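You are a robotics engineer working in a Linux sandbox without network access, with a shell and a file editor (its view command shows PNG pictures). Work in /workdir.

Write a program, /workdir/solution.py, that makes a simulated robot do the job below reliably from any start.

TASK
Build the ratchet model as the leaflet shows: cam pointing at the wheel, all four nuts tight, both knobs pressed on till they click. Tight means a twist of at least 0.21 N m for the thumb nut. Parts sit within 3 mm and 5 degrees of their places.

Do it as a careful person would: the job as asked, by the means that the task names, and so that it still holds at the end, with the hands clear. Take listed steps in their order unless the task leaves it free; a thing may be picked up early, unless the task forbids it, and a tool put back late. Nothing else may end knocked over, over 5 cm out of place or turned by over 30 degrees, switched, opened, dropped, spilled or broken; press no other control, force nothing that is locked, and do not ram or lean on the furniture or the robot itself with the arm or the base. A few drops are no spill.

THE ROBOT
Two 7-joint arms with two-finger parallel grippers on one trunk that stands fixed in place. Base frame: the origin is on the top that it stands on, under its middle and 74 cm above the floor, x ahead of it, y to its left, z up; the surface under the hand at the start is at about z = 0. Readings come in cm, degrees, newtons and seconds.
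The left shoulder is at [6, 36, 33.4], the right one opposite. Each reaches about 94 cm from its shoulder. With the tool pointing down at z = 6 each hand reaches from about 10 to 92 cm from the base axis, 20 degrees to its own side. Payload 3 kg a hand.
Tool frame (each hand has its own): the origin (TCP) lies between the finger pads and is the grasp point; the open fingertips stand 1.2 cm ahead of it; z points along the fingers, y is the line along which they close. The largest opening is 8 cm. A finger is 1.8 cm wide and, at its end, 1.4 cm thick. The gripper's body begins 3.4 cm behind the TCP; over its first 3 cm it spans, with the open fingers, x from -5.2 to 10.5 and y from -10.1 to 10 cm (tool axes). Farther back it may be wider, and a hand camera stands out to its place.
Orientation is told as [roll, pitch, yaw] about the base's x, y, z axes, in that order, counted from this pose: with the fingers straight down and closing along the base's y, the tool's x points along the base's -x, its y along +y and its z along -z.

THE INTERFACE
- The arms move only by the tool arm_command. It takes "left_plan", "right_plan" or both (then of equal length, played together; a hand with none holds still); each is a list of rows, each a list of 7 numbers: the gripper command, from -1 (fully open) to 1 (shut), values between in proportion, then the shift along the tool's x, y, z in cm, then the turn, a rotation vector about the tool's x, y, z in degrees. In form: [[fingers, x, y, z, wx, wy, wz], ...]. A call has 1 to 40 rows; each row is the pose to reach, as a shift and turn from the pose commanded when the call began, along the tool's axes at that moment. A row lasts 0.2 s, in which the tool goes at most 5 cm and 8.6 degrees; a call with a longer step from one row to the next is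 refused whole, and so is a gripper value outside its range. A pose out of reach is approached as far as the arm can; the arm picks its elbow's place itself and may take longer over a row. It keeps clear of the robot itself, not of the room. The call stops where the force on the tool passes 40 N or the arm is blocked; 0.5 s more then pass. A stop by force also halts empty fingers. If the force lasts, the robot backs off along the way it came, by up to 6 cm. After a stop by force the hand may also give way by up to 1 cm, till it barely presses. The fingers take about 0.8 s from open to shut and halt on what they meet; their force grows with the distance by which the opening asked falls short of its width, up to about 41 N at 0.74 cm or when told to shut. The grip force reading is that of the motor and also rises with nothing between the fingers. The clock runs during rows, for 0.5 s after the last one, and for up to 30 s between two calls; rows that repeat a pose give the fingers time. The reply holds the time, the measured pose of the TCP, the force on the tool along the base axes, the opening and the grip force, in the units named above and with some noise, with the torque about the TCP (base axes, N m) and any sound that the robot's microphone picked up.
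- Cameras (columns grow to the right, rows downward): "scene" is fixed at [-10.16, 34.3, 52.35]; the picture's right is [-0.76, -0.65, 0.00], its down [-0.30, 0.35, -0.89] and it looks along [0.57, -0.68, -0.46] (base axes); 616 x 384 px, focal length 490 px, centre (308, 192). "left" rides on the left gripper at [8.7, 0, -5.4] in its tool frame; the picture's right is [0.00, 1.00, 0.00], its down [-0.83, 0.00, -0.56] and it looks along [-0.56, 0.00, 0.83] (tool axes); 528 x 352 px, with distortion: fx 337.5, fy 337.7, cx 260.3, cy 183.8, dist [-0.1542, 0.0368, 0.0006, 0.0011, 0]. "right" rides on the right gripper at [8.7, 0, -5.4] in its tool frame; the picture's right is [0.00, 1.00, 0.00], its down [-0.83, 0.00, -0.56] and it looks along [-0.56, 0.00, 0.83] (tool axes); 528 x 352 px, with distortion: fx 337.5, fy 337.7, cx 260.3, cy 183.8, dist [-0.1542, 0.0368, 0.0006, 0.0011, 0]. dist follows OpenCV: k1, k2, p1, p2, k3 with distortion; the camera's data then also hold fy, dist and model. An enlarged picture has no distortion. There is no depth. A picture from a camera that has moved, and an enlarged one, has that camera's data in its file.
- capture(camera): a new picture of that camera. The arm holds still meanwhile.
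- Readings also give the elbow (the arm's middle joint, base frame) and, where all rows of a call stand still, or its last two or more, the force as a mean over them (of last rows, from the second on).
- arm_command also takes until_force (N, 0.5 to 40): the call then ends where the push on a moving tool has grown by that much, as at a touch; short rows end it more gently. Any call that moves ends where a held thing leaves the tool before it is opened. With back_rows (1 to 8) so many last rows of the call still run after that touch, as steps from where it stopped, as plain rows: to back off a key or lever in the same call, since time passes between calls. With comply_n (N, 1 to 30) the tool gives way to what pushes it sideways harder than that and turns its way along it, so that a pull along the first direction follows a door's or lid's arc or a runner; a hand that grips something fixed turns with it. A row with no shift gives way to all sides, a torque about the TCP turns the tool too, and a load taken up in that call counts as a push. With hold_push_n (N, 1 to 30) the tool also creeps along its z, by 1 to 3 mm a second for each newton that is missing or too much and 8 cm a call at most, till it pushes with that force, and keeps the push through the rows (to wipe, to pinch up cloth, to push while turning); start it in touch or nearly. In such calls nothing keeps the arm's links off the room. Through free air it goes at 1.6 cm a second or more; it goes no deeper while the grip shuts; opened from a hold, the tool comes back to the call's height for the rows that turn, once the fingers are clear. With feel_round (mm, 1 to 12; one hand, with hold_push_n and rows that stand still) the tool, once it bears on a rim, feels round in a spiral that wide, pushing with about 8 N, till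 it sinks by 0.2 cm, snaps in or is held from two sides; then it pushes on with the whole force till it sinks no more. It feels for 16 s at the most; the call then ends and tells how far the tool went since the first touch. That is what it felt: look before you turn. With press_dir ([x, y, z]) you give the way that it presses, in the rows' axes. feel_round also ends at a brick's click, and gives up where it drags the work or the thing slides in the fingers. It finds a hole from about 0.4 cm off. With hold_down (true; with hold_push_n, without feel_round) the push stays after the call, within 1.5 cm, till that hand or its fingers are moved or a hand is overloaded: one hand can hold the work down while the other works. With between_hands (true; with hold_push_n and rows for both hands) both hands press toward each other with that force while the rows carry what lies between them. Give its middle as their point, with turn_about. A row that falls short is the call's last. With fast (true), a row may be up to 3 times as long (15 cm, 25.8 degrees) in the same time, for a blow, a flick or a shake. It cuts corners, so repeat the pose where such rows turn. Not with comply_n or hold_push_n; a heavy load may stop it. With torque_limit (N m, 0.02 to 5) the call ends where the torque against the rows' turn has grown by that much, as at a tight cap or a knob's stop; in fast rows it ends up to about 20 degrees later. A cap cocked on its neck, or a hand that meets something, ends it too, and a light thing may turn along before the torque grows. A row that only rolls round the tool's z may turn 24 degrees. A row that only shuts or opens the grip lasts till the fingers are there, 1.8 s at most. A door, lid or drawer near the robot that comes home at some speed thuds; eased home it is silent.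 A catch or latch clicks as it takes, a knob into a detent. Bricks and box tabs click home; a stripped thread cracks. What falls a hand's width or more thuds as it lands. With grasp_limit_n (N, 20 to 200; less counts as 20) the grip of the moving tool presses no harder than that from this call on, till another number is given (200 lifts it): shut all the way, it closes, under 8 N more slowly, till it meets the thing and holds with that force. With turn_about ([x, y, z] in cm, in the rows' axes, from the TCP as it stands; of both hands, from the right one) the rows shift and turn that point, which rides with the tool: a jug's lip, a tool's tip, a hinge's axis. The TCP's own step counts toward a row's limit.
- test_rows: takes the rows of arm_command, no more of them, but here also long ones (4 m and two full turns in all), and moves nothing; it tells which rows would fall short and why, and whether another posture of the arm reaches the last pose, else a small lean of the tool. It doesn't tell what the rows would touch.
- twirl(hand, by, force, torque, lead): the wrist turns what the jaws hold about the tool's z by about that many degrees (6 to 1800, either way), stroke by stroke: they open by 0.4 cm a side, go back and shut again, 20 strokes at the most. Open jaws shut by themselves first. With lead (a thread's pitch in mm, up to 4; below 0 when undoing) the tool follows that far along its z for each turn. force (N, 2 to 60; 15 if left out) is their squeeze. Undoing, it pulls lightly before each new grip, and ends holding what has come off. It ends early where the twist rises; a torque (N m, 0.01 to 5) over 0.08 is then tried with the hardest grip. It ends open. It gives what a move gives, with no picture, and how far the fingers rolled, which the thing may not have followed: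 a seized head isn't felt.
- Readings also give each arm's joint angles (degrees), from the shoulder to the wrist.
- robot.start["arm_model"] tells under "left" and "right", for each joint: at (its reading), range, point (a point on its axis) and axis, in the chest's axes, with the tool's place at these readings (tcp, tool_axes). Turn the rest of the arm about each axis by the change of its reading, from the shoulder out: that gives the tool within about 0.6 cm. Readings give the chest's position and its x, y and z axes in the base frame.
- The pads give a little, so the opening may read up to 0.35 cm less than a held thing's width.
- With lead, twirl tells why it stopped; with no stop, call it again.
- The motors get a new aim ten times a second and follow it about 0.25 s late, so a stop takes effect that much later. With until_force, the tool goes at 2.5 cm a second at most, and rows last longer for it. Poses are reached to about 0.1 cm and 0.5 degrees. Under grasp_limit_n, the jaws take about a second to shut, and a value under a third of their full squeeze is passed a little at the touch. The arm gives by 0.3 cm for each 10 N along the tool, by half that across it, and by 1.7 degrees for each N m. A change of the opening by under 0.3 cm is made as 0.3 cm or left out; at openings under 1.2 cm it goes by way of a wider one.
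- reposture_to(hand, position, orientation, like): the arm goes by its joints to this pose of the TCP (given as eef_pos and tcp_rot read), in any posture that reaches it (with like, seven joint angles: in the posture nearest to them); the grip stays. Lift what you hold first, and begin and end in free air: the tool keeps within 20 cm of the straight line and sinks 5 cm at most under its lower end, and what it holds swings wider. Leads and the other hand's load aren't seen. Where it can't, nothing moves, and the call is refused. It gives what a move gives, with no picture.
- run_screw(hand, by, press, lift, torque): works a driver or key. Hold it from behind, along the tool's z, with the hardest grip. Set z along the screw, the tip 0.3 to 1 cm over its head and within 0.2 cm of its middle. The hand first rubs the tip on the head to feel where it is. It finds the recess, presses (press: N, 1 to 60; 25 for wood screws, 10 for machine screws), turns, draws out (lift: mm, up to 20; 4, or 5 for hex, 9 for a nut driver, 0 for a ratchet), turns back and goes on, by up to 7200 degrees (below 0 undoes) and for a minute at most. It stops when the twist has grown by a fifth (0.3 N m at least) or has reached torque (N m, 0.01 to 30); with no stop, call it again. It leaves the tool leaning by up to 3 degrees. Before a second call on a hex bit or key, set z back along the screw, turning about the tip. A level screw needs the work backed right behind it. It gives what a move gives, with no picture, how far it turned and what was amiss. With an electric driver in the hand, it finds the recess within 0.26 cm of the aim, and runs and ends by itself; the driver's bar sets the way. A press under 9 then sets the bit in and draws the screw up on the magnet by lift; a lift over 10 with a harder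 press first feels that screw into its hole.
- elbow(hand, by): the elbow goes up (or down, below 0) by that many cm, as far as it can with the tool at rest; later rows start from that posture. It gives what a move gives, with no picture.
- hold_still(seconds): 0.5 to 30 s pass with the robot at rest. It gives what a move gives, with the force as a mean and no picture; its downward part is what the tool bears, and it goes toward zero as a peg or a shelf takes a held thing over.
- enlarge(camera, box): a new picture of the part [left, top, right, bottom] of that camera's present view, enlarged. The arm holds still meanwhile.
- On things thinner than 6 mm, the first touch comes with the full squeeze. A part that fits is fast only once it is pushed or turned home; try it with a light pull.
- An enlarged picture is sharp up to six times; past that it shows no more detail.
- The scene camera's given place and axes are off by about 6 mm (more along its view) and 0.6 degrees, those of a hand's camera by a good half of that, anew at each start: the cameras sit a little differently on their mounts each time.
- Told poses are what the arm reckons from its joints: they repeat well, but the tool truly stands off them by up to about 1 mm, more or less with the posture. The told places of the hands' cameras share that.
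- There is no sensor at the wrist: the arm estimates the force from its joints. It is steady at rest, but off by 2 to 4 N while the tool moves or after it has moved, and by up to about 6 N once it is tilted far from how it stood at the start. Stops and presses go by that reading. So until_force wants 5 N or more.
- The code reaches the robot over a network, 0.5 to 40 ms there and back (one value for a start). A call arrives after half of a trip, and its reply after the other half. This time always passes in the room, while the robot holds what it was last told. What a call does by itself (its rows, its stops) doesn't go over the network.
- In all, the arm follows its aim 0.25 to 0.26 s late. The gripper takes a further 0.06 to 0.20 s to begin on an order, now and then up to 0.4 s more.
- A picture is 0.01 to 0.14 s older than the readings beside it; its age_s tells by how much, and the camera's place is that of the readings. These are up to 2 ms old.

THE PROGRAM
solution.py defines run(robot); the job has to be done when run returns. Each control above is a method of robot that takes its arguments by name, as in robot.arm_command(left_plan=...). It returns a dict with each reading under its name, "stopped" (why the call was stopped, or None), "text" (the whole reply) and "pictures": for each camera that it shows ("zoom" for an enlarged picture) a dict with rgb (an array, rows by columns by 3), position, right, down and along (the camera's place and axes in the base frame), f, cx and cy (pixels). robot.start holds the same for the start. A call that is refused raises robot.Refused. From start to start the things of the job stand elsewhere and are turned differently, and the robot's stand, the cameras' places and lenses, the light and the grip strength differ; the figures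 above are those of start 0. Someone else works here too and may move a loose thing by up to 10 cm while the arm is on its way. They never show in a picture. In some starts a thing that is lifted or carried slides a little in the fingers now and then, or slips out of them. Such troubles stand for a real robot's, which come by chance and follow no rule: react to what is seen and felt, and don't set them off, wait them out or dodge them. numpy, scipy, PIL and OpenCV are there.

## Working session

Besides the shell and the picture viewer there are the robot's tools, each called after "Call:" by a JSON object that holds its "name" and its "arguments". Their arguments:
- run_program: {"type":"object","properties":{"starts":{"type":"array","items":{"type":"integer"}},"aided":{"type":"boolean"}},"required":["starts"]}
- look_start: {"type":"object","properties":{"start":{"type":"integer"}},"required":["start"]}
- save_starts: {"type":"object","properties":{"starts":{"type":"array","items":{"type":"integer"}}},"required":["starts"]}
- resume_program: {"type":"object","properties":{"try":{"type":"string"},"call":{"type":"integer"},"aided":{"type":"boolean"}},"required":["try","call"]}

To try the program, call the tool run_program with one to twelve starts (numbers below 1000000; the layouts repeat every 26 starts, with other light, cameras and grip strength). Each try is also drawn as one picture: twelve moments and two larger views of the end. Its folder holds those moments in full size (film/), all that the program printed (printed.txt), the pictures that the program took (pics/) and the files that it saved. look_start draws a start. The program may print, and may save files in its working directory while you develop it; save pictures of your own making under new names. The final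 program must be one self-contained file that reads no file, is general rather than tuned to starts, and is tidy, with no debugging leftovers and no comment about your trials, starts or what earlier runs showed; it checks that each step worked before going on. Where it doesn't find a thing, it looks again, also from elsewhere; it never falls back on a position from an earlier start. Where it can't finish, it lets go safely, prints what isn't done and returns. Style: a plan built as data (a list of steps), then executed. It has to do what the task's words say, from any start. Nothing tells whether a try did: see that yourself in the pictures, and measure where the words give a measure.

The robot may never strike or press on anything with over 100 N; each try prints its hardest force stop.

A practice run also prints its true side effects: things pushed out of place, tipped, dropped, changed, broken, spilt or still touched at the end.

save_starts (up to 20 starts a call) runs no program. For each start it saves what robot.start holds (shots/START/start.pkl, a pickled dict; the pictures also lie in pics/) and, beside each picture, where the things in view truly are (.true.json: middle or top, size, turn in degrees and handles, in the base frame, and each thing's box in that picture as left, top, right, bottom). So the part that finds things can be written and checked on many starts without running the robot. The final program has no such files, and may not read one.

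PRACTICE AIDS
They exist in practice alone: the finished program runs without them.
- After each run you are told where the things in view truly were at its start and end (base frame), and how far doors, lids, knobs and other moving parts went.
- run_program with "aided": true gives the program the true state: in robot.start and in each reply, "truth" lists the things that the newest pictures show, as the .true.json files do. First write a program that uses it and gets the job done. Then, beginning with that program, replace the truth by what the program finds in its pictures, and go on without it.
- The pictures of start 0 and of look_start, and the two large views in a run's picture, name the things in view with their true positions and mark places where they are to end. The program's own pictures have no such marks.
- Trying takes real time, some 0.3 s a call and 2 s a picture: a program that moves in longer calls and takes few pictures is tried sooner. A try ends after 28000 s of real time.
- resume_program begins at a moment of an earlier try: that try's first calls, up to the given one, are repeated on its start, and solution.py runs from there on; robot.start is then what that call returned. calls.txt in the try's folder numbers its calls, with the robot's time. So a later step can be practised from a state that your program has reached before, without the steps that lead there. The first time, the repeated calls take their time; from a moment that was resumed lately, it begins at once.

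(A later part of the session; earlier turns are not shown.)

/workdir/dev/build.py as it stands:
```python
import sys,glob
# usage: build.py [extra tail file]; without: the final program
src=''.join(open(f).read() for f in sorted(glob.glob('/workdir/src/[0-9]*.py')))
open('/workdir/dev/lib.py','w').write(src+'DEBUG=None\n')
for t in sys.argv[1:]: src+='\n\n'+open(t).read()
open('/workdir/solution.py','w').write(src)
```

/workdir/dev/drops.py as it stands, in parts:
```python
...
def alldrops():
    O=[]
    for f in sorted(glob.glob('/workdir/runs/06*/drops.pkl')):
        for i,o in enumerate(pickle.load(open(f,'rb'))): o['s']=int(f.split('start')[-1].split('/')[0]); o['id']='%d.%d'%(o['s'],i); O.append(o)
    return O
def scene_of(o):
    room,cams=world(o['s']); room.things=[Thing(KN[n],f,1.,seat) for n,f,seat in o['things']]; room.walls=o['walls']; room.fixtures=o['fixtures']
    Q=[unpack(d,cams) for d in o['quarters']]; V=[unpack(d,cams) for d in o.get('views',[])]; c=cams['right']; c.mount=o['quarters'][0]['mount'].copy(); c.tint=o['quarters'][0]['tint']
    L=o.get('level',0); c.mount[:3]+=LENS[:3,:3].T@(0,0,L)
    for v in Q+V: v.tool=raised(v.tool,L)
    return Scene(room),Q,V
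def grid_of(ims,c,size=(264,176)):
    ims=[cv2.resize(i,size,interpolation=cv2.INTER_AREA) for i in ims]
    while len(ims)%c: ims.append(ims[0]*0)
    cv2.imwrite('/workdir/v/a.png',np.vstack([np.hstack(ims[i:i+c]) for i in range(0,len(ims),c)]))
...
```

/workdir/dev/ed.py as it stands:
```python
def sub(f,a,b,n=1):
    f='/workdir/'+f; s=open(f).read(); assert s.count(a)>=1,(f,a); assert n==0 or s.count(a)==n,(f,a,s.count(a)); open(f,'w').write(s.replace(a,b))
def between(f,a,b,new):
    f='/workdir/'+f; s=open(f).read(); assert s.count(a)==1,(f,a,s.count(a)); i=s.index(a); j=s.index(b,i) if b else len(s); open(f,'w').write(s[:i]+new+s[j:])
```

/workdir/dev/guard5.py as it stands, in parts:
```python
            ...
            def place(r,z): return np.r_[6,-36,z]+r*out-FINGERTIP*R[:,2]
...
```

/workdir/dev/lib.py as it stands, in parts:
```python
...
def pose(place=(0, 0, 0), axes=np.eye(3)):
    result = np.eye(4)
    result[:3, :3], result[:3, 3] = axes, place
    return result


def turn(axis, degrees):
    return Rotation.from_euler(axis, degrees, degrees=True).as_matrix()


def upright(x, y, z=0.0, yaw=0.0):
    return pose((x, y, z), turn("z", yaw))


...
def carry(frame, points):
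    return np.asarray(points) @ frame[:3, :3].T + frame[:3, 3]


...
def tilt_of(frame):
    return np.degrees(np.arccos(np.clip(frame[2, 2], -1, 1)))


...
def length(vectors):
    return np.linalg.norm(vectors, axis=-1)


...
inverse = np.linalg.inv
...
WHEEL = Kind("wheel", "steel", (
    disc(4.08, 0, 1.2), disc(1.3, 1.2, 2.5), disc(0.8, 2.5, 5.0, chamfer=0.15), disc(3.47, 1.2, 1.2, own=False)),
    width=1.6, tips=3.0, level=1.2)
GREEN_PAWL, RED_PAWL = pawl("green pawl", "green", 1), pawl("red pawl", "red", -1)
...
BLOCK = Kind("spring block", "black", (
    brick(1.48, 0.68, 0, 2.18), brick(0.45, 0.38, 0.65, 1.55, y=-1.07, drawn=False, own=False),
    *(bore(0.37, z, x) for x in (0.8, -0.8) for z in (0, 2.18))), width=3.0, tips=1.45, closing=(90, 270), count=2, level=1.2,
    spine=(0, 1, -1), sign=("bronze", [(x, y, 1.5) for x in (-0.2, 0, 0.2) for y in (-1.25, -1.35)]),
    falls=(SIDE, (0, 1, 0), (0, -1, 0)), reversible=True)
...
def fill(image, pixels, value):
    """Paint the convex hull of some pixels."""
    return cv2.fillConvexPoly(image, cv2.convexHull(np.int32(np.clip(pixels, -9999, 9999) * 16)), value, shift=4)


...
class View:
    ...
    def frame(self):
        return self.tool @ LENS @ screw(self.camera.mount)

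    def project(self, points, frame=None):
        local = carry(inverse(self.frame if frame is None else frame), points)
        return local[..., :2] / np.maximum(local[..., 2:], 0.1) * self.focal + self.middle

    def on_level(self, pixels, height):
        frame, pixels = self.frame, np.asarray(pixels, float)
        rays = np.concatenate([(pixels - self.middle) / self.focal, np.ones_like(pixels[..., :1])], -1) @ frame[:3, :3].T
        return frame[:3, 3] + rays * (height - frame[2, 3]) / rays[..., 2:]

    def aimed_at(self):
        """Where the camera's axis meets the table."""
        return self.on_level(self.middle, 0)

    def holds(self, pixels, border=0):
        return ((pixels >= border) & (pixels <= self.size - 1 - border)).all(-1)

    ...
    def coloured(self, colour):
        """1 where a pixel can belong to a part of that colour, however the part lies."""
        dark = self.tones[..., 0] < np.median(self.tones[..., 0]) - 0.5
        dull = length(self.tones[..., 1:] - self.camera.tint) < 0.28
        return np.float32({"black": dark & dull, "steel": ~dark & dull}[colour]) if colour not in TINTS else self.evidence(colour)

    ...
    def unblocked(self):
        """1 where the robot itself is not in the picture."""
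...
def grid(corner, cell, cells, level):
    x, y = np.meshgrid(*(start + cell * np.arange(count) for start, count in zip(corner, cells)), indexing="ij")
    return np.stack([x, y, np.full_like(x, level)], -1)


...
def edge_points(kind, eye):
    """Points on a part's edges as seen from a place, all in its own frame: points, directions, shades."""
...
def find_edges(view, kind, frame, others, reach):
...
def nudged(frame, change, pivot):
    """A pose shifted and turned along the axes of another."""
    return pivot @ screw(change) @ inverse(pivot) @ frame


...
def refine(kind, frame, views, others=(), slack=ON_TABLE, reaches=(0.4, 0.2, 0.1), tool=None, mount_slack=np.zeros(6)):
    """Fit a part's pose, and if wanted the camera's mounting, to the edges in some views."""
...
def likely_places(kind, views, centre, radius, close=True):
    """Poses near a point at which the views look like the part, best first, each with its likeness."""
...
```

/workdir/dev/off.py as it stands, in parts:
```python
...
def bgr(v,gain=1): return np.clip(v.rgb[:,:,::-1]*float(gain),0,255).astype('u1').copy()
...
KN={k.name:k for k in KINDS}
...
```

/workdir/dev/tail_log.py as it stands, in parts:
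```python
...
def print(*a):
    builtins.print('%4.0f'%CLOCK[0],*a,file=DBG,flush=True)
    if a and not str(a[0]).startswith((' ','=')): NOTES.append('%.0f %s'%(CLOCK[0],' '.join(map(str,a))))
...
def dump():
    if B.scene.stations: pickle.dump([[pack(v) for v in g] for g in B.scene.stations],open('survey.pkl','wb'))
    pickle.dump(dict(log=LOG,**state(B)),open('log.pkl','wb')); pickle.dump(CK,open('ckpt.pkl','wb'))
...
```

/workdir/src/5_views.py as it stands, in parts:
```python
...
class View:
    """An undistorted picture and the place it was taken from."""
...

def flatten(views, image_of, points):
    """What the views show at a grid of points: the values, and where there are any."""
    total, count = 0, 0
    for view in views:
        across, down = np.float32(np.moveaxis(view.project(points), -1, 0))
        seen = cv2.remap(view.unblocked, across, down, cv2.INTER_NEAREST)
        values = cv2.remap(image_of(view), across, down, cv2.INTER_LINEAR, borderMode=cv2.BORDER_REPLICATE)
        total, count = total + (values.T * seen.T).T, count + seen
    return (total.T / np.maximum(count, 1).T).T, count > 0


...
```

View /workdir/v/a.png

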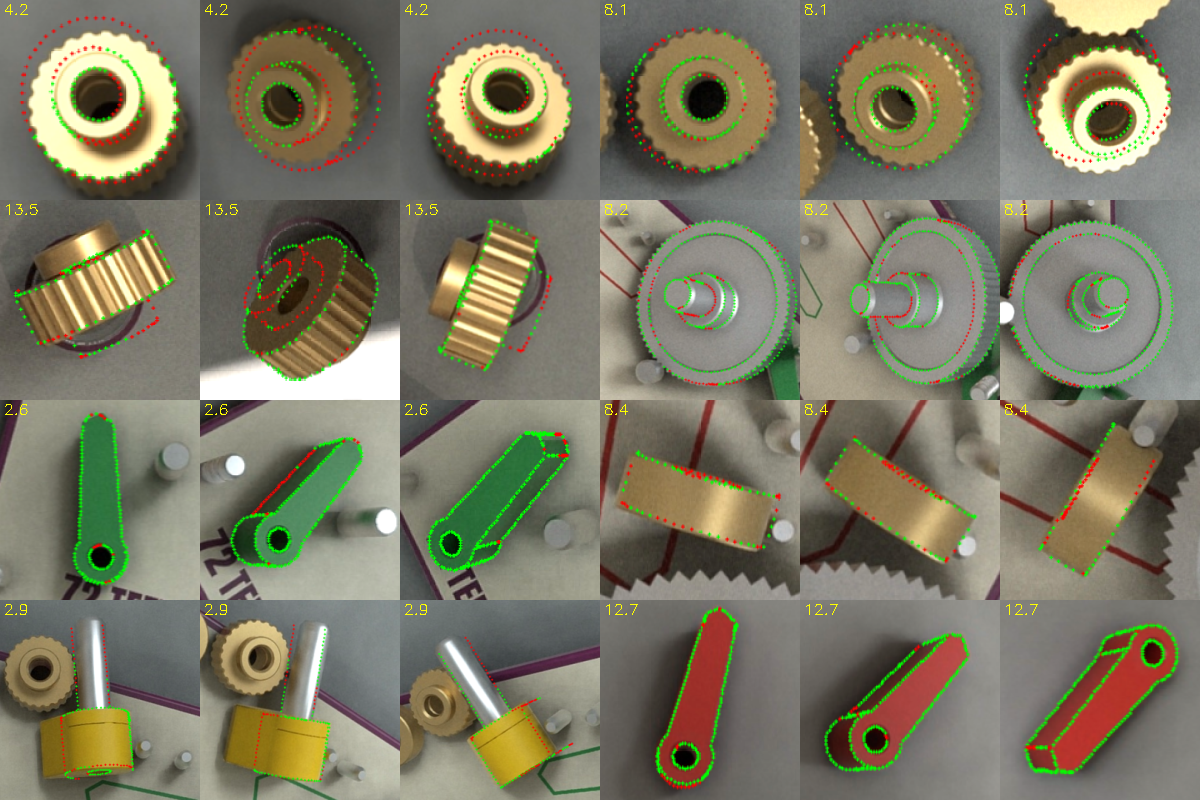

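```bash
cd /workdir/dev; export OMP_NUM_THREADS=1 OPENBLAS_NUM_THREADS=1; cat > /workdir/src/6_fitting_b.py <<'E'


# ---------------------------------------------------------------- finding a part that has fallen

ANYHOW, AT_REST = (0.5, 0.5, 0.5, 15, 15, 15), (0.5, 0.5, 0.5, 0, 0, 15)


class Outlines:
    """The directions of the edges and the colour in one view, in cells of a millimetre at some distance."""

    def __init__(self, view, kind, point, others):
        self.view, self.kind = view, kind
        self.scale = min(length(point - view.frame[:3, 3]) / view.focal / 0.1, 1)
        colour, unknown = view.coloured(kind.colour), view.unblocked.copy()
        for other, prism in ((other, prism) for other in others for prism in other.kind.prisms):
            corners = view.project(carry(other.frame, prism.corners()))
            if other.kind.colour == kind.colour and prism.own:
                fill(colour, corners, 0.4 * (other.kind is WHEEL))
            if prism.radius < 2 and length(prism.outline - prism.outline[0]).max() < 7 and prism.high > prism.low:
                fill(unknown, corners, 0.3)
            cv2.polylines(unknown, [cv2.convexHull(np.int32(corners.clip(-9999, 9999)))], True, 0.3, int(3 / self.scale))
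        layers = np.dstack([view.tones, colour, unknown * view.unblocked]) * np.float32([1, 1.5, 1.5, 1, 1])
        layers = np.dstack([cv2.resize(layer, None, fx=self.scale, fy=self.scale, interpolation=cv2.INTER_AREA)
                            for layer in np.moveaxis(layers, -1, 0)])
        down, across = np.gradient(layers[..., :3], axis=(0, 1))
        slopes = np.dstack([(across ** 2 - down ** 2).sum(-1), 2 * (across * down).sum(-1), (across ** 2 + down ** 2).sum(-1)])
        slopes = cv2.GaussianBlur(slopes, (0, 0), 0.9)
        field = np.dstack([slopes[..., :2] / (slopes[..., 2:] + 4e-4), layers[..., 3] - 0.6]) * layers[..., 4:]
        self.half = int(14 * length(kind.corners - kind.centre).max())
        self.field = cv2.copyMakeBorder(field, *[self.half] * 4, cv2.BORDER_CONSTANT)

    def cells(self, points):
        return (self.view.project(points) + 0.5) * self.scale - 0.5

    def scores(self, frame):
        """How well the part, as it shows in this pose, fits with its centre at each cell."""
        points, directions, _ = edge_points(self.kind, carry(inverse(frame), self.view.frame[:3, 3]))
        cells, middle = self.cells(carry(frame, points)), self.cells(carry(frame, self.kind.centre))
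        along = self.cells(carry(frame, points + 0.01 * directions)) - cells
        angles, weights = 2 * np.arctan2(along[:, 1], along[:, 0]), (10 * length(along)).clip(0, 1) / 100
        template = np.zeros((2 * self.half + 1, 2 * self.half + 1, 3), np.float32)
        for layer, share, values in ((0, 1, -np.cos(angles)), (1, 1, -np.sin(angles)), (2, 0.7, 0.7)):
            columns, rows = np.rint((cells - middle) * share + self.half).clip(0, 2 * self.half).astype(int).T
            np.add.at(template, (rows, columns, layer), values * weights)
        return cv2.matchTemplate(self.field, template, cv2.TM_CCORR) - 0.4 * weights.sum()


def lying_poses(kind, centre, step):
    """The poses in which a part may lie with its centre at a point, rest by rest."""
    return [[upright(*centre, yaw) @ rest for yaw in range(0, 360, step if kind.closing or abs(rest[2, 2]) < 0.5 else 360)]
            for rest in kind.rests]


def glimpses(kind, view, others):
    """The places in a view that look most like the part, each as a match taken to lie a little over the table."""
    aim = view.on_level(view.size / 2, 2.0)
    outlines, matches = Outlines(view, kind, aim, others), []
    for frames in lying_poses(kind, aim, 15):
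        scores = np.array([outlines.scores(frame) for frame in frames])
        best = scores.max(0)
        peaks = np.argwhere((best == ndimage.maximum_filter(best, 25)) & (best > -0.1))
        for row, column in sorted(peaks, key=lambda peak: -best[tuple(peak)])[:8]:
            centre = view.on_level(np.array([column + 0.5, row + 0.5]) / outlines.scale - 0.5, aim[2])
            match = refine(kind, pose(centre - aim) @ frames[scores[:, row, column].argmax()], [view], others, ANYHOW)
            match.score = best[row, column] + match.support
            matches.append(match)
    return matches


def examine(kind, views, point, others):
    """Fit a part that lies anyhow, at any height, near the first view's line of sight to a point."""
    eye, matches = views[0].frame[:3, 3], []
    sight = point + (np.arange(0.3, 9, 0.12)[:, None] - point[2]) * (eye - point) / (eye - point)[2]
    centres = (sight[:, None, None] + grid((-1.5, -1.5), 0.1, (31, 31), 0)).reshape(-1, 3)
    fields = [Outlines(view, kind, point, ()) for view in views]
    cells = [np.rint(field.cells(centres)).clip(0, field.view.size * field.scale - 1.5).astype(int).T for field in fields]

    def rated(frame):
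        scores = np.mean([field.scores(frame)[rows, columns] for field, (columns, rows) in zip(fields, cells)], 0)
        return scores.max(), pose(centres[scores.argmax()] - carry(frame, kind.centre)) @ frame

    def best_of(frames):
        return max(map(rated, frames), key=lambda pair: pair[0])[1]

    def fit(start, slack, credit):
        match = refine(kind, start, views, others, slack, (0.4, 0.25, 0.15, 0.1, 0.1))
        match.score = match.count * (match.support - 0.4 + credit)
        return match

    for frames in lying_poses(kind, point, 12):
        start = best_of(frames)
        opposite = [frame for frame in frames if np.trace(frame[:3, :3].T @ start[:3, :3]) < 0]
        for start in [start] + [best_of(opposite) for _ in opposite[:1]]:
            matches.append(fit(start, AT_REST, 0.04))
            for step in (20, 12, 7):
                tilts = [np.zeros(3)] + [step * turn("z", heading)[0] for heading in range(0, 360, 60)]
                start = best_of(nudged(start, np.r_[0, 0, 0, tilt], pose(carry(start, kind.centre))) for tilt in tilts)
            matches.append(fit(start, ANYHOW, 0))
    best = max(matches, key=lambda match: match.score)
    flipped = nudged(best.frame, (0, 0, 0, 0, 180, 0) if kind is BLOCK else (0, 0, 0, 180, 0, 0), best.frame @ pose(kind.centre))
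    if kind.reversible:
        best.frame = max(best.frame, flipped, key=lambda frame: frame[2, 2])
    elif kind in (GREEN_PAWL, RED_PAWL):
        best.frame = max(best.frame, flipped, key=lambda frame: tip_support(kind, frame, views, others))
    return best


def tip_support(kind, frame, views, others):
    """How well the edges at a pawl's tip are met: only there does it differ from itself upside down."""
    found = [find_edges(view, kind, frame, others, 0.25) for view in views]
    misses = np.concatenate([np.where(edges.strong, edges.misses(frame), 1)[edges.points[:, 0] < -5.05] for edges in found])
    return np.exp(-(misses / 0.06) ** 2).sum() / max(len(misses), 1)
E
cat > hunt.py <<'E'
from drops import *
def one(i):
    o=O[i]; sc,Q,V=scene_of(o); k=KN[o['kind']]; T=o['truth']; c=np.array(T['centre'])-(0,0,0); t0=time.time(); oth=sc.room.things
    G=[]
    for s,p in sorted(((m.score,carry(m.frame,k.centre)) for v in Q for m in glimpses(k,v,oth)),key=lambda g:-g[0]):
        p=Q[0].on_level(Q[0].project(p),2)
        if all(length(p-g[1])>2 for g in G): G.append((s,p))
    eye=Q[0].frame[:3,3]; p=Q[0].on_level(Q[0].project(c),2)
    real=[Q[0].on_level(Q[0].project(np.array(t['centre'])),2) for t in o['all'] if t['name']==T['name']]+[Q[0].on_level(Q[0].project(np.array(x['truth']['centre'])),2) for x in ALL if x['s']==o['s'] and x['kind']==o['kind'] and x['truth']]
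    G=[g for g in G if length(g[1]-p)<1.4 or all(length(g[1]-r)>2 for r in real)]
    rank=[j for j,g in enumerate(G) if length(g[1]-p)<1.4]; vis=any(v.holds(v.project(c),10) and v.unblocked[tuple(np.int32(v.project(c))[::-1])] for v in Q); t1=time.time()
    fp=[g[0] for g in G if length(g[1]-p)>3]
    m=examine(k,V,G[rank[0]][1] if rank else p,oth); e=carry(m.frame,k.centre)-c; tl=tilt_of(m.frame); dt=min(abs(tl-T['tilt']),abs(180-tl-T['tilt']) if k.reversible else 999)
    x='%.2f %.2f'%(tip_support(k,m.frame,V,oth),tip_support(k,nudged(m.frame,(0,0,0,180,0,0),m.frame@pose(k.centre)),V,oth)) if 'pawl' in k.name else ''
    return '%s %-7s z%.1f t%3d r%s %.2f fp %.2f | %.2f e%.1f t%.0f %s (%.0f %.0f) %s'%(o['id'],k.name[:7],c[2],T['tilt'],rank[0] if rank else '-' if vis else 'out',G[rank[0]][0] if rank else 0,max(fp,default=0),m.support,length(e),tl,'BAD'*int(dt>8 or length(e)>.45),t1-t0,time.time()-t1,x),m
ALL=alldrops(); O=[o for o in ALL if 'views' in o and o['truth']['centre'][2]>0 and (len(sys.argv)<2 or o['id'] in sys.argv or o['kind'] in sys.argv)]
if __name__=='__main__':
    from multiprocessing import Pool
    R=Pool(2).map(one,range(len(O))); pickle.dump({o['id']:r[1].frame for o,r in zip(O,R)},open('/tmp/fits.pkl','wb'))
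    for l,m in sorted(R,key=lambda r:r[0].split()[1]): print(l)
E
python3 build.py tail_log.py; time python3 hunt.py
```

```text
12.14 bush    z2.1 t180 r0 1.64 fp 1.37 | 0.86 e0.0 t0  (2 2) 
2.8 bush    z2.1 t  0 r1 0.79 fp 1.38 | 0.82 e0.1 t0  (2 2) 
7.0 bush    z2.1 t180 r0 1.26 fp 0.99 | 0.86 e0.1 t0  (2 2) 
8.4 bush    z2.9 t 90 r1 0.87 fp 1.57 | 0.57 e0.2 t85  (2 2) 
13.11 cam     z1.1 t 90 r0 1.27 fp 0.95 | 0.80 e0.1 t90  (5 8) 
2.9 cam     z2.7 t 90 r0 0.99 fp 0.00 | 0.76 e0.1 t93  (5 7) 
8.8 cam     z1.1 t 90 r0 1.20 fp 0.83 | 0.85 e0.1 t90  (5 8) 
12.9 green p z0.8 t 90 r0 1.33 fp 0.79 | 0.87 e0.1 t90  (7 13) 0.66 0.41
13.4 green p z1.1 t180 r0 1.14 fp 0.00 | 0.87 e0.1 t180  (7 13) 0.60 0.47
2.6 green p z2.7 t  0 r0 1.14 fp 0.00 | 0.92 e0.1 t0  (6 13) 0.84 0.56
7.6 green p z1.8 t 96 r0 1.33 fp 0.00 | 0.87 e0.1 t95  (6 13) 0.61 0.51
8.0 green p z2.7 t180 r0 1.24 fp 0.00 | 0.83 e0.1 t180  (6 13) 0.65 0.37
2.12 purple  z1.6 t180 r1 1.18 fp 1.30 | 0.77 e0.1 t180  (2 3) 
12.7 red paw z1.1 t  0 r0 1.93 fp 0.00 | 0.94 e0.1 t0  (6 12) 0.81 0.30
13.1 red paw z1.1 t  0 r0 1.10 fp 0.62 | 0.90 e0.1 t0  (6 14) 0.66 0.36
2.15 red paw z1.1 t180 r0 1.74 fp 0.00 | 0.87 e0.1 t180  (6 12) 0.71 0.39
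7.4 red paw z0.9 t 90 r0 1.89 fp 0.00 | 0.88 e0.1 t90  (6 12) 0.74 0.51
1.0 spacer  z0.9 t 90 r0 1.27 fp 1.01 | 0.77 e0.1 t90  (3 2) 
1.2 spacer  z5.7 t  0 r- 0.00 fp 0.87 | 0.90 e0.1 t0  (4 2) 
1.7 spacer  z2.5 t 90 r2 1.31 fp 1.39 | 0.78 e0.2 t90  (4 2) 
12.0 spacer  z2.5 t 90 r- 0.00 fp 1.11 | 0.82 e0.1 t90  (4 2) 
12.5 spacer  z0.9 t 90 r0 1.25 fp 1.21 | 0.73 e0.0 t90  (4 2) 
12.8 spacer  z1.6 t 64 r0 1.35 fp 1.20 | 0.97 e0.1 t63  (3 2) 
12.12 spacer  z3.5 t  0 r2 1.04 fp 1.08 | 0.87 e0.1 t0  (4 2) 
13.8 spacer  z3.5 t  0 r18 0.71 fp 1.13 | 0.91 e0.1 t0  (3 2) 
13.10 spacer  z2.5 t 90 r0 1.33 fp 0.98 | 0.86 e0.1 t90  (4 2) 
13.12 spacer  z2.5 t 90 r2 1.01 fp 1.06 | 0.81 e0.1 t90  (4 2) 
2.1 spacer  z0.9 t 90 r0 1.56 fp 1.21 | 0.85 e0.1 t90  (4 2) 
2.3 spacer  z2.5 t 90 r7 0.99 fp 1.23 | 0.82 e0.1 t90  (4 2) 
2.5 spacer  z1.9 t  0 r18 0.73 fp 1.38 | 0.83 e0.1 t0  (4 2) 
7.3 spacer  z0.9 t 90 r0 1.38 fp 1.18 | 0.79 e0.1 t90  (3 2) 
7.5 spacer  z0.9 t 90 r0 1.44 fp 1.42 | 0.84 e0.2 t90  (3 2) 
7.14 spacer  z0.9 t 90 r0 1.54 fp 1.11 | 0.76 e0.1 t90  (3 2) 
7.15 spacer  z0.9 t 90 r5 1.07 fp 1.37 | 0.90 e0.1 t90  (3 2) 
8.3 spacer  z0.9 t 90 r0 1.22 fp 1.16 | 0.85 e0.1 t90  (3 2) 
8.6 spacer  z3.1 t 70 r28 0.60 fp 1.11 | 0.86 e0.1 t71  (3 2) 
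8.12 spacer  z0.9 t 90 r1 1.28 fp 1.32 | 0.83 e0.1 t90  (3 2) 
8.13 spacer  z2.5 t 90 r0 1.10 fp 0.92 | 0.73 e0.1 t90  (3 2) 
9.2 spacer  z0.9 t 90 r0 1.43 fp 1.17 | 0.86 e0.1 t90  (3 2) 
9.3 spacer  z0.9 t 90 r0 1.38 fp 1.19 | 0.85 e0.0 t90  (3 2) 
12.10 spring  z2.7 t 90 r0 1.20 fp 0.82 | 0.88 e0.4 t90  (10 8) 
2.7 spring  z1.1 t  0 r5 0.59 fp 0.88 | 0.90 e0.3 t1  (10 7) 
2.10 spring  z1.3 t104 r3 0.46 fp 0.79 | 0.79 e0.4 t77  (9 7) 
7.1 spring  z1.1 t  0 r0 1.90 fp 0.86 | 0.99 e0.4 t0  (10 8) 
7.9 spring  z2.7 t  0 r0 1.09 fp 0.79 | 0.93 e0.4 t0  (10 8) 
8.5 spring  z2.7 t 90 r0 1.34 fp 0.72 | 0.91 e0.3 t89  (10 8) 
9.1 spring  z1.1 t 90 r0 1.23 fp 0.66 | 0.89 e0.4 t90  (10 8) 
1.8 thumb n z0.8 t  0 r0 1.75 fp 1.72 | 0.90 e0.1 t2  (3 3) 
12.1 thumb n z1.4 t 90 r0 0.92 fp 0.52 | 0.78 e0.1 t90  (2 3) 
12.2 thumb n z0.8 t  0 r0 1.73 fp 0.67 | 0.90 e0.1 t2  (3 3) 
12.6 thumb n z0.8 t  0 r1 1.59 fp 1.98 | 0.94 e0.1 t0  (3 3) 
13.5 thumb n z1.5 t 74 r1 0.93 fp 1.28 | 0.79 e0.1 t74  (3 3) 
13.6 thumb n z1.3 t180 r0 1.99 fp 1.47 | 0.87 e0.0 t178  (3 3) 
13.7 thumb n z0.8 t  0 r0 1.70 fp 1.39 | 0.87 e0.1 t0  (3 3) 
2.0 thumb n z2.4 t180 r0 1.55 fp 0.75 | 0.82 e0.1 t180  (2 3) 
2.2 thumb n z3.0 t 90 r0 1.20 fp 0.67 | 0.81 e0.1 t90  (3 3) 
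2.13 thumb n z2.4 t  0 r1 1.55 fp 1.93 | 0.91 e0.1 t0  (3 3) 
4.1 thumb n z6.7 t  0 r0 0.91 fp 0.22 | 0.95 e0.1 t0  (2 3) 
4.2 thumb n z0.8 t180 r0 2.01 fp 1.45 | 0.77 e0.1 t180  (3 3) 
4.3 thumb n z0.8 t  0 r0 1.73 fp 0.90 | 0.88 e0.1 t2  (3 3) 
7.2 thumb n z3.0 t 90 r1 0.48 fp 1.17 | 0.82 e0.1 t90  (2 3) 
7.7 thumb n z0.8 t  0 r0 1.65 fp 1.40 | 0.70 e0.1 t0  (2 3) 
7.13 thumb n z2.4 t180 r0 1.55 fp 1.45 | 0.84 e0.2 t180  (3 3) 
8.1 thumb n z0.8 t180 r0 1.99 fp 0.63 | 0.85 e0.1 t180  (2 3) 
8.9 thumb n z0.8 t180 r0 2.06 fp 0.87 | 0.89 e0.1 t179  (3 3) 
8.10 thumb n z1.4 t 90 r0 1.27 fp 0.87 | 0.86 e0.1 t90  (2 3) 
9.0 thumb n z0.8 t  0 r0 1.69 fp 0.67 | 0.91 e0.1 t2  (3 3) 
9.5 thumb n z0.8 t180 r0 2.04 fp 0.91 | 0.87 e0.1 t177  (3 3) 
12.3 wheel   z2.5 t  0 r0 1.82 fp 1.14 | 0.80 e0.0 t0  (1 1) 
13.3 wheel   z4.1 t  0 r0 1.65 fp 0.40 | 0.85 e0.1 t0  (1 1) 
2.14 wheel   z4.1 t  0 r0 1.79 fp 0.24 | 0.83 e0.1 t0  (1 1) 
7.10 wheel   z2.5 t  0 r1 0.28 fp 0.42 | 0.85 e0.1 t0  (1 1) 
8.2 wheel   z5.5 t 21 r0 1.15 fp 0.42 | 0.78 e0.0 t21  (0 1) 
real	5m11.677s
user	10m5.022s
sys	0m1.873s
```

```bash
cd /workdir/dev; export OMP_NUM_THREADS=1 OPENBLAS_NUM_THREADS=1; cat > t.py <<'E'
from drops import *
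O={o['id']:o for o in alldrops()}; ims=[]
for i in '1.2 12.12 13.8 2.5 12.0 8.6 2.3 7.10'.split():
    o=O[i]; sc,Q,V=scene_of(o); k=KN[o['kind']]; c=np.array(o['truth']['centre']); oth=sc.room.things; px=Q[0].project(c); s=Q[0].focal/length(c-Q[0].frame[:3,3])
    L=[(l,length(Q[0].project(carry(f,k.middle))-px)/s) for l,f in likely_places(k,Q,Q[0].aimed_at(),40,close=False)]
    G=sorted(((m.score,m.support,length(Q[0].project(carry(m.frame,k.centre))-px)/s) for v in Q for m in glimpses(k,v,oth) if tilt_of(m.frame)<45),reverse=True)
    print(i,'likely',[(j,round(float(l),2)) for j,(l,d) in enumerate(L) if d<2],len(L),'upright glimpses',[(j,np.round(g[:2],2)) for j,g in enumerate(G) if g[2]<1.5],np.round([g[0] for g in G[:5]],2))
    v=max(Q,key=lambda v:np.minimum(v.project(c),v.size-v.project(c)).min()); im=cv2.getRectSubPix(bgr(v,1.3),(200,200),tuple(map(float,v.project(c)))); cv2.putText(im,i,(3,14),0,.5,(0,255,255),1); ims.append(im)
grid_of(ims,4,(220,220))
E
python3 t.py
```

```text
1.2 likely [(3, 0.66)] 6 upright glimpses [] [0.63 0.55 0.55 0.5  0.48]
12.12 likely [(2, 0.56)] 3 upright glimpses [(0, array([1.04, 0.59])), (20, array([0.35, 0.22]))] [1.04 0.81 0.78 0.65 0.64]
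13.8 likely [(6, 0.56)] 7 upright glimpses [(4, array([0.71, 0.33]))] [0.87 0.76 0.74 0.73 0.71]
2.5 likely [(2, 0.6)] 5 upright glimpses [(2, array([0.73, 0.48]))] [0.92 0.82 0.73 0.72 0.7 ]
12.0 likely [] 6 upright glimpses [] [0.8  0.76 0.75 0.75 0.71]
8.6 likely [] 3 upright glimpses [(28, array([0.26, 0.28]))] [0.7  0.7  0.67 0.66 0.66]
2.3 likely [] 3 upright glimpses [(3, array([0.75, 0.48]))] [0.92 0.88 0.75 0.75 0.72]
7.10 likely [(0, 0.63)] 9 upright glimpses [(1, array([0.28, 0.27]))] [0.42 0.28 0.21 0.16 0.11]
```

View /workdir/v/a.png

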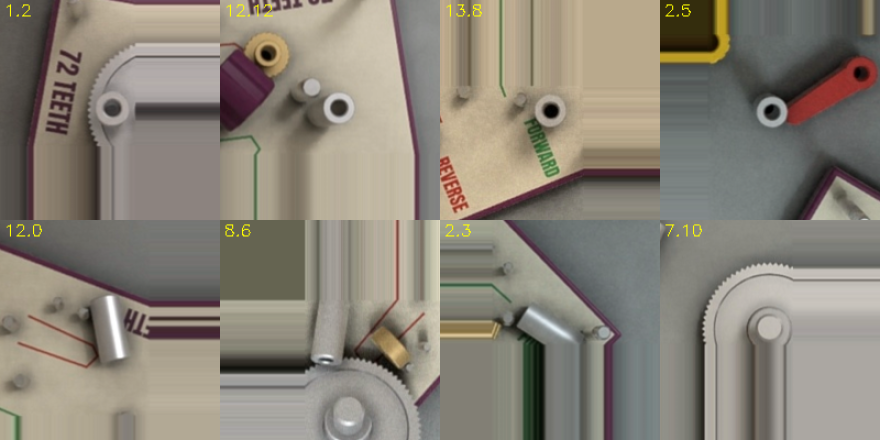

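```bash
cd /workdir/dev; export OMP_NUM_THREADS=1 OPENBLAS_NUM_THREADS=1; cat > /tmp/e.py <<'E'
from ed import *
sub('src/5_views.py','''def flatten(views''','''def stitched(views):
    """One view made of several that have just been taken from one place."""
    focal = views[0].focal
    low = np.max([-view.middle / view.focal for view in views[:1]], 0)
    high = np.max([(view.size - 1 - view.middle) / view.focal for view in views], 0)
    middle, size = -low * focal, np.int32((high - low) * focal)
    rgb = np.tile(np.uint8(np.median(views[0].rgb, (0, 1))), (*size[::-1], 1))
    for view in views:
        scale = focal / view.focal
        shift = np.c_[scale * np.eye(2), middle - scale * view.middle]
        rgb = cv2.warpAffine(view.rgb, shift, size.tolist(), rgb, borderMode=cv2.BORDER_TRANSPARENT)
    return View({"rgb": rgb, "f": focal, "cx": middle[0] + 0.5, "cy": middle[1] + 0.5}, views[0].camera)


def flatten(views''')
sub('src/5_views.py','low = np.max([-view.middle / view.focal for view in views[:1]], 0)','low = np.min([-view.middle / view.focal for view in views], 0)')
sub('src/6_fitting_b.py','peak)])[:8]','peak)])[:20]')
sub('dev/hunt.py','for v in Q for m in glimpses(k,v,oth)','for m in glimpses(k,W,oth)')
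sub('dev/hunt.py','    G=[]\n','    G=[]; a=Q[0].camera.arm; a.tool,a.width,a.joints,a.other.joints=Q[0].tool,Q[0].opening,Q[0].joints,Q[0].other_joints; W=stitched(Q); cv2.imwrite("/tmp/w%s.png"%o["id"],bgr(W,1.3))\n')
sub('dev/hunt.py','    m=examine(','''    if os.environ.get('G'): return '%s %s t%d r%s %.2f/%.2f'%(o['id'],k.name[:7],T['tilt'],rank[0] if rank else '-' if vis else 'out',G[rank[0]][0] if rank else 0,max(fp,default=0)),None
    m=examine(''')
sub('dev/hunt.py',"R=Pool(2).map(one,range(len(O))); ","R=Pool(2).map(one,range(len(O)))\n    if os.environ.get('G'): print(' | '.join(l for l,m in sorted(R,key=lambda r:r[0].split()[1]))); sys.exit()\n    ")
E
PYTHONPATH=. python3 /tmp/e.py; python3 build.py tail_log.py; time G=1 python3 hunt.py; python3 -c "
import cv2,numpy as np
a=[cv2.resize(cv2.imread('/tmp/w%s.png'%i),(600,400),interpolation=cv2.INTER_AREA) for i in ('8.6','13.8')]; cv2.imwrite('/workdir/v/a.png',np.hstack(a))"
```

```text
12.14 bush t180 r0 1.80/1.48 | 2.8 bush t0 r0 1.73/1.45 | 7.0 bush t180 r0 1.68/1.11 | 8.4 bush t90 r1 0.94/1.65 | 13.11 cam t90 r- 0.00/1.08 | 2.9 cam t90 r0 0.83/0.00 | 8.8 cam t90 r2 0.70/1.28 | 12.9 green p t90 r0 1.74/0.60 | 13.4 green p t180 r0 2.02/0.24 | 2.6 green p t0 r0 2.31/0.51 | 7.6 green p t96 r0 1.54/0.93 | 8.0 green p t180 r0 2.03/0.34 | 2.12 purple  t180 r0 1.51/1.01 | 12.7 red paw t0 r0 2.33/0.00 | 13.1 red paw t0 r0 2.30/0.21 | 2.15 red paw t180 r0 2.01/0.45 | 7.4 red paw t90 r0 1.92/0.15 | 1.0 spacer t90 r0 1.10/1.06 | 1.2 spacer t0 r3 0.81/1.07 | 1.7 spacer t90 r0 1.31/1.10 | 12.0 spacer t90 r10 0.88/1.02 | 12.5 spacer t90 r0 1.31/1.18 | 12.8 spacer t64 r1 1.13/1.14 | 12.12 spacer t0 r0 1.17/1.03 | 13.8 spacer t0 r0 1.44/1.02 | 13.10 spacer t90 r0 1.34/0.98 | 13.12 spacer t90 r0 1.28/1.09 | 2.1 spacer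 t90 r0 1.57/1.14 | 2.3 spacer t90 r0 1.09/1.07 | 2.5 spacer t0 r0 1.45/1.25 | 7.3 spacer t90 r0 1.32/1.12 | 7.5 spacer t90 r1 1.29/1.33 | 7.14 spacer t90 r0 1.44/1.03 | 7.15 spacer t90 r2 1.13/1.29 | 8.3 spacer t90 r0 1.28/1.00 | 8.6 spacer t70 r0 1.16/1.11 | 8.12 spacer t90 r0 1.38/1.21 | 8.13 spacer t90 r0 1.12/0.91 | 9.2 spacer t90 r0 1.42/1.12 | 9.3 spacer t90 r0 1.49/1.15 | 12.10 spring  t90 r0 1.48/0.79 | 2.7 spring  t0 r2 0.79/0.95 | 2.10 spring  t104 r0 1.45/0.92 | 7.1 spring  t0 r0 1.35/1.02 | 7.9 spring  t0 r0 1.39/1.04 | 8.5 spring  t90 r0 1.42/0.74 | 9.1 spring  t90 r0 1.45/0.87 | 1.8 thumb n t0 r0 1.96/1.90 | 12.1 thumb n t90 r0 0.88/0.59 | 12.2 thumb n t0 r0 1.95/0.91 | 12.6 thumb n t0 r1 1.45/2.13 | 13.5 thumb n t74 r1 0.85/1.91 | 13.6 thumb n t180 r0 2.35/1.89 | 13.7 thumb n t0 r0 1.95/1.90 | 2.0 thumb n t180 r0 1.80/0.66 | 2.2 thumb n t90 r0 1.06/0.70 | 2.13 thumb n t0 r1 1.91/2.22 | 4.1 thumb n t0 r0 1.05/0.52 | 4.2 thumb n t180 r0 2.08/1.26 | 4.3 thumb n t0 r0 1.66/0.91 | 7.2 thumb n t90 r1 0.96/1.59 | 7.7 thumb n t0 r1 1.85/1.86 | 7.13 thumb n t180 r0 2.11/1.61 | 8.1 thumb n t180 r0 2.36/0.89 | 8.9 thumb n t180 r0 2.17/1.03 | 8.10 thumb n t90 r0 1.41/1.34 | 9.0 thumb n t0 r0 1.91/0.97 | 9.5 thumb n t180 r0 2.24/1.00 | 12.3 wheel t0 rout 0.00/0.77 | 13.3 wheel t0 r0 2.39/0.56 | 2.14 wheel t0 r0 2.21/0.71 | 7.10 wheel t0 r0 3.34/0.55 | 8.2 wheel t21 r0 1.88/0.49
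real	1m46.101s
user	3m23.421s
sys	0m4.119s
```

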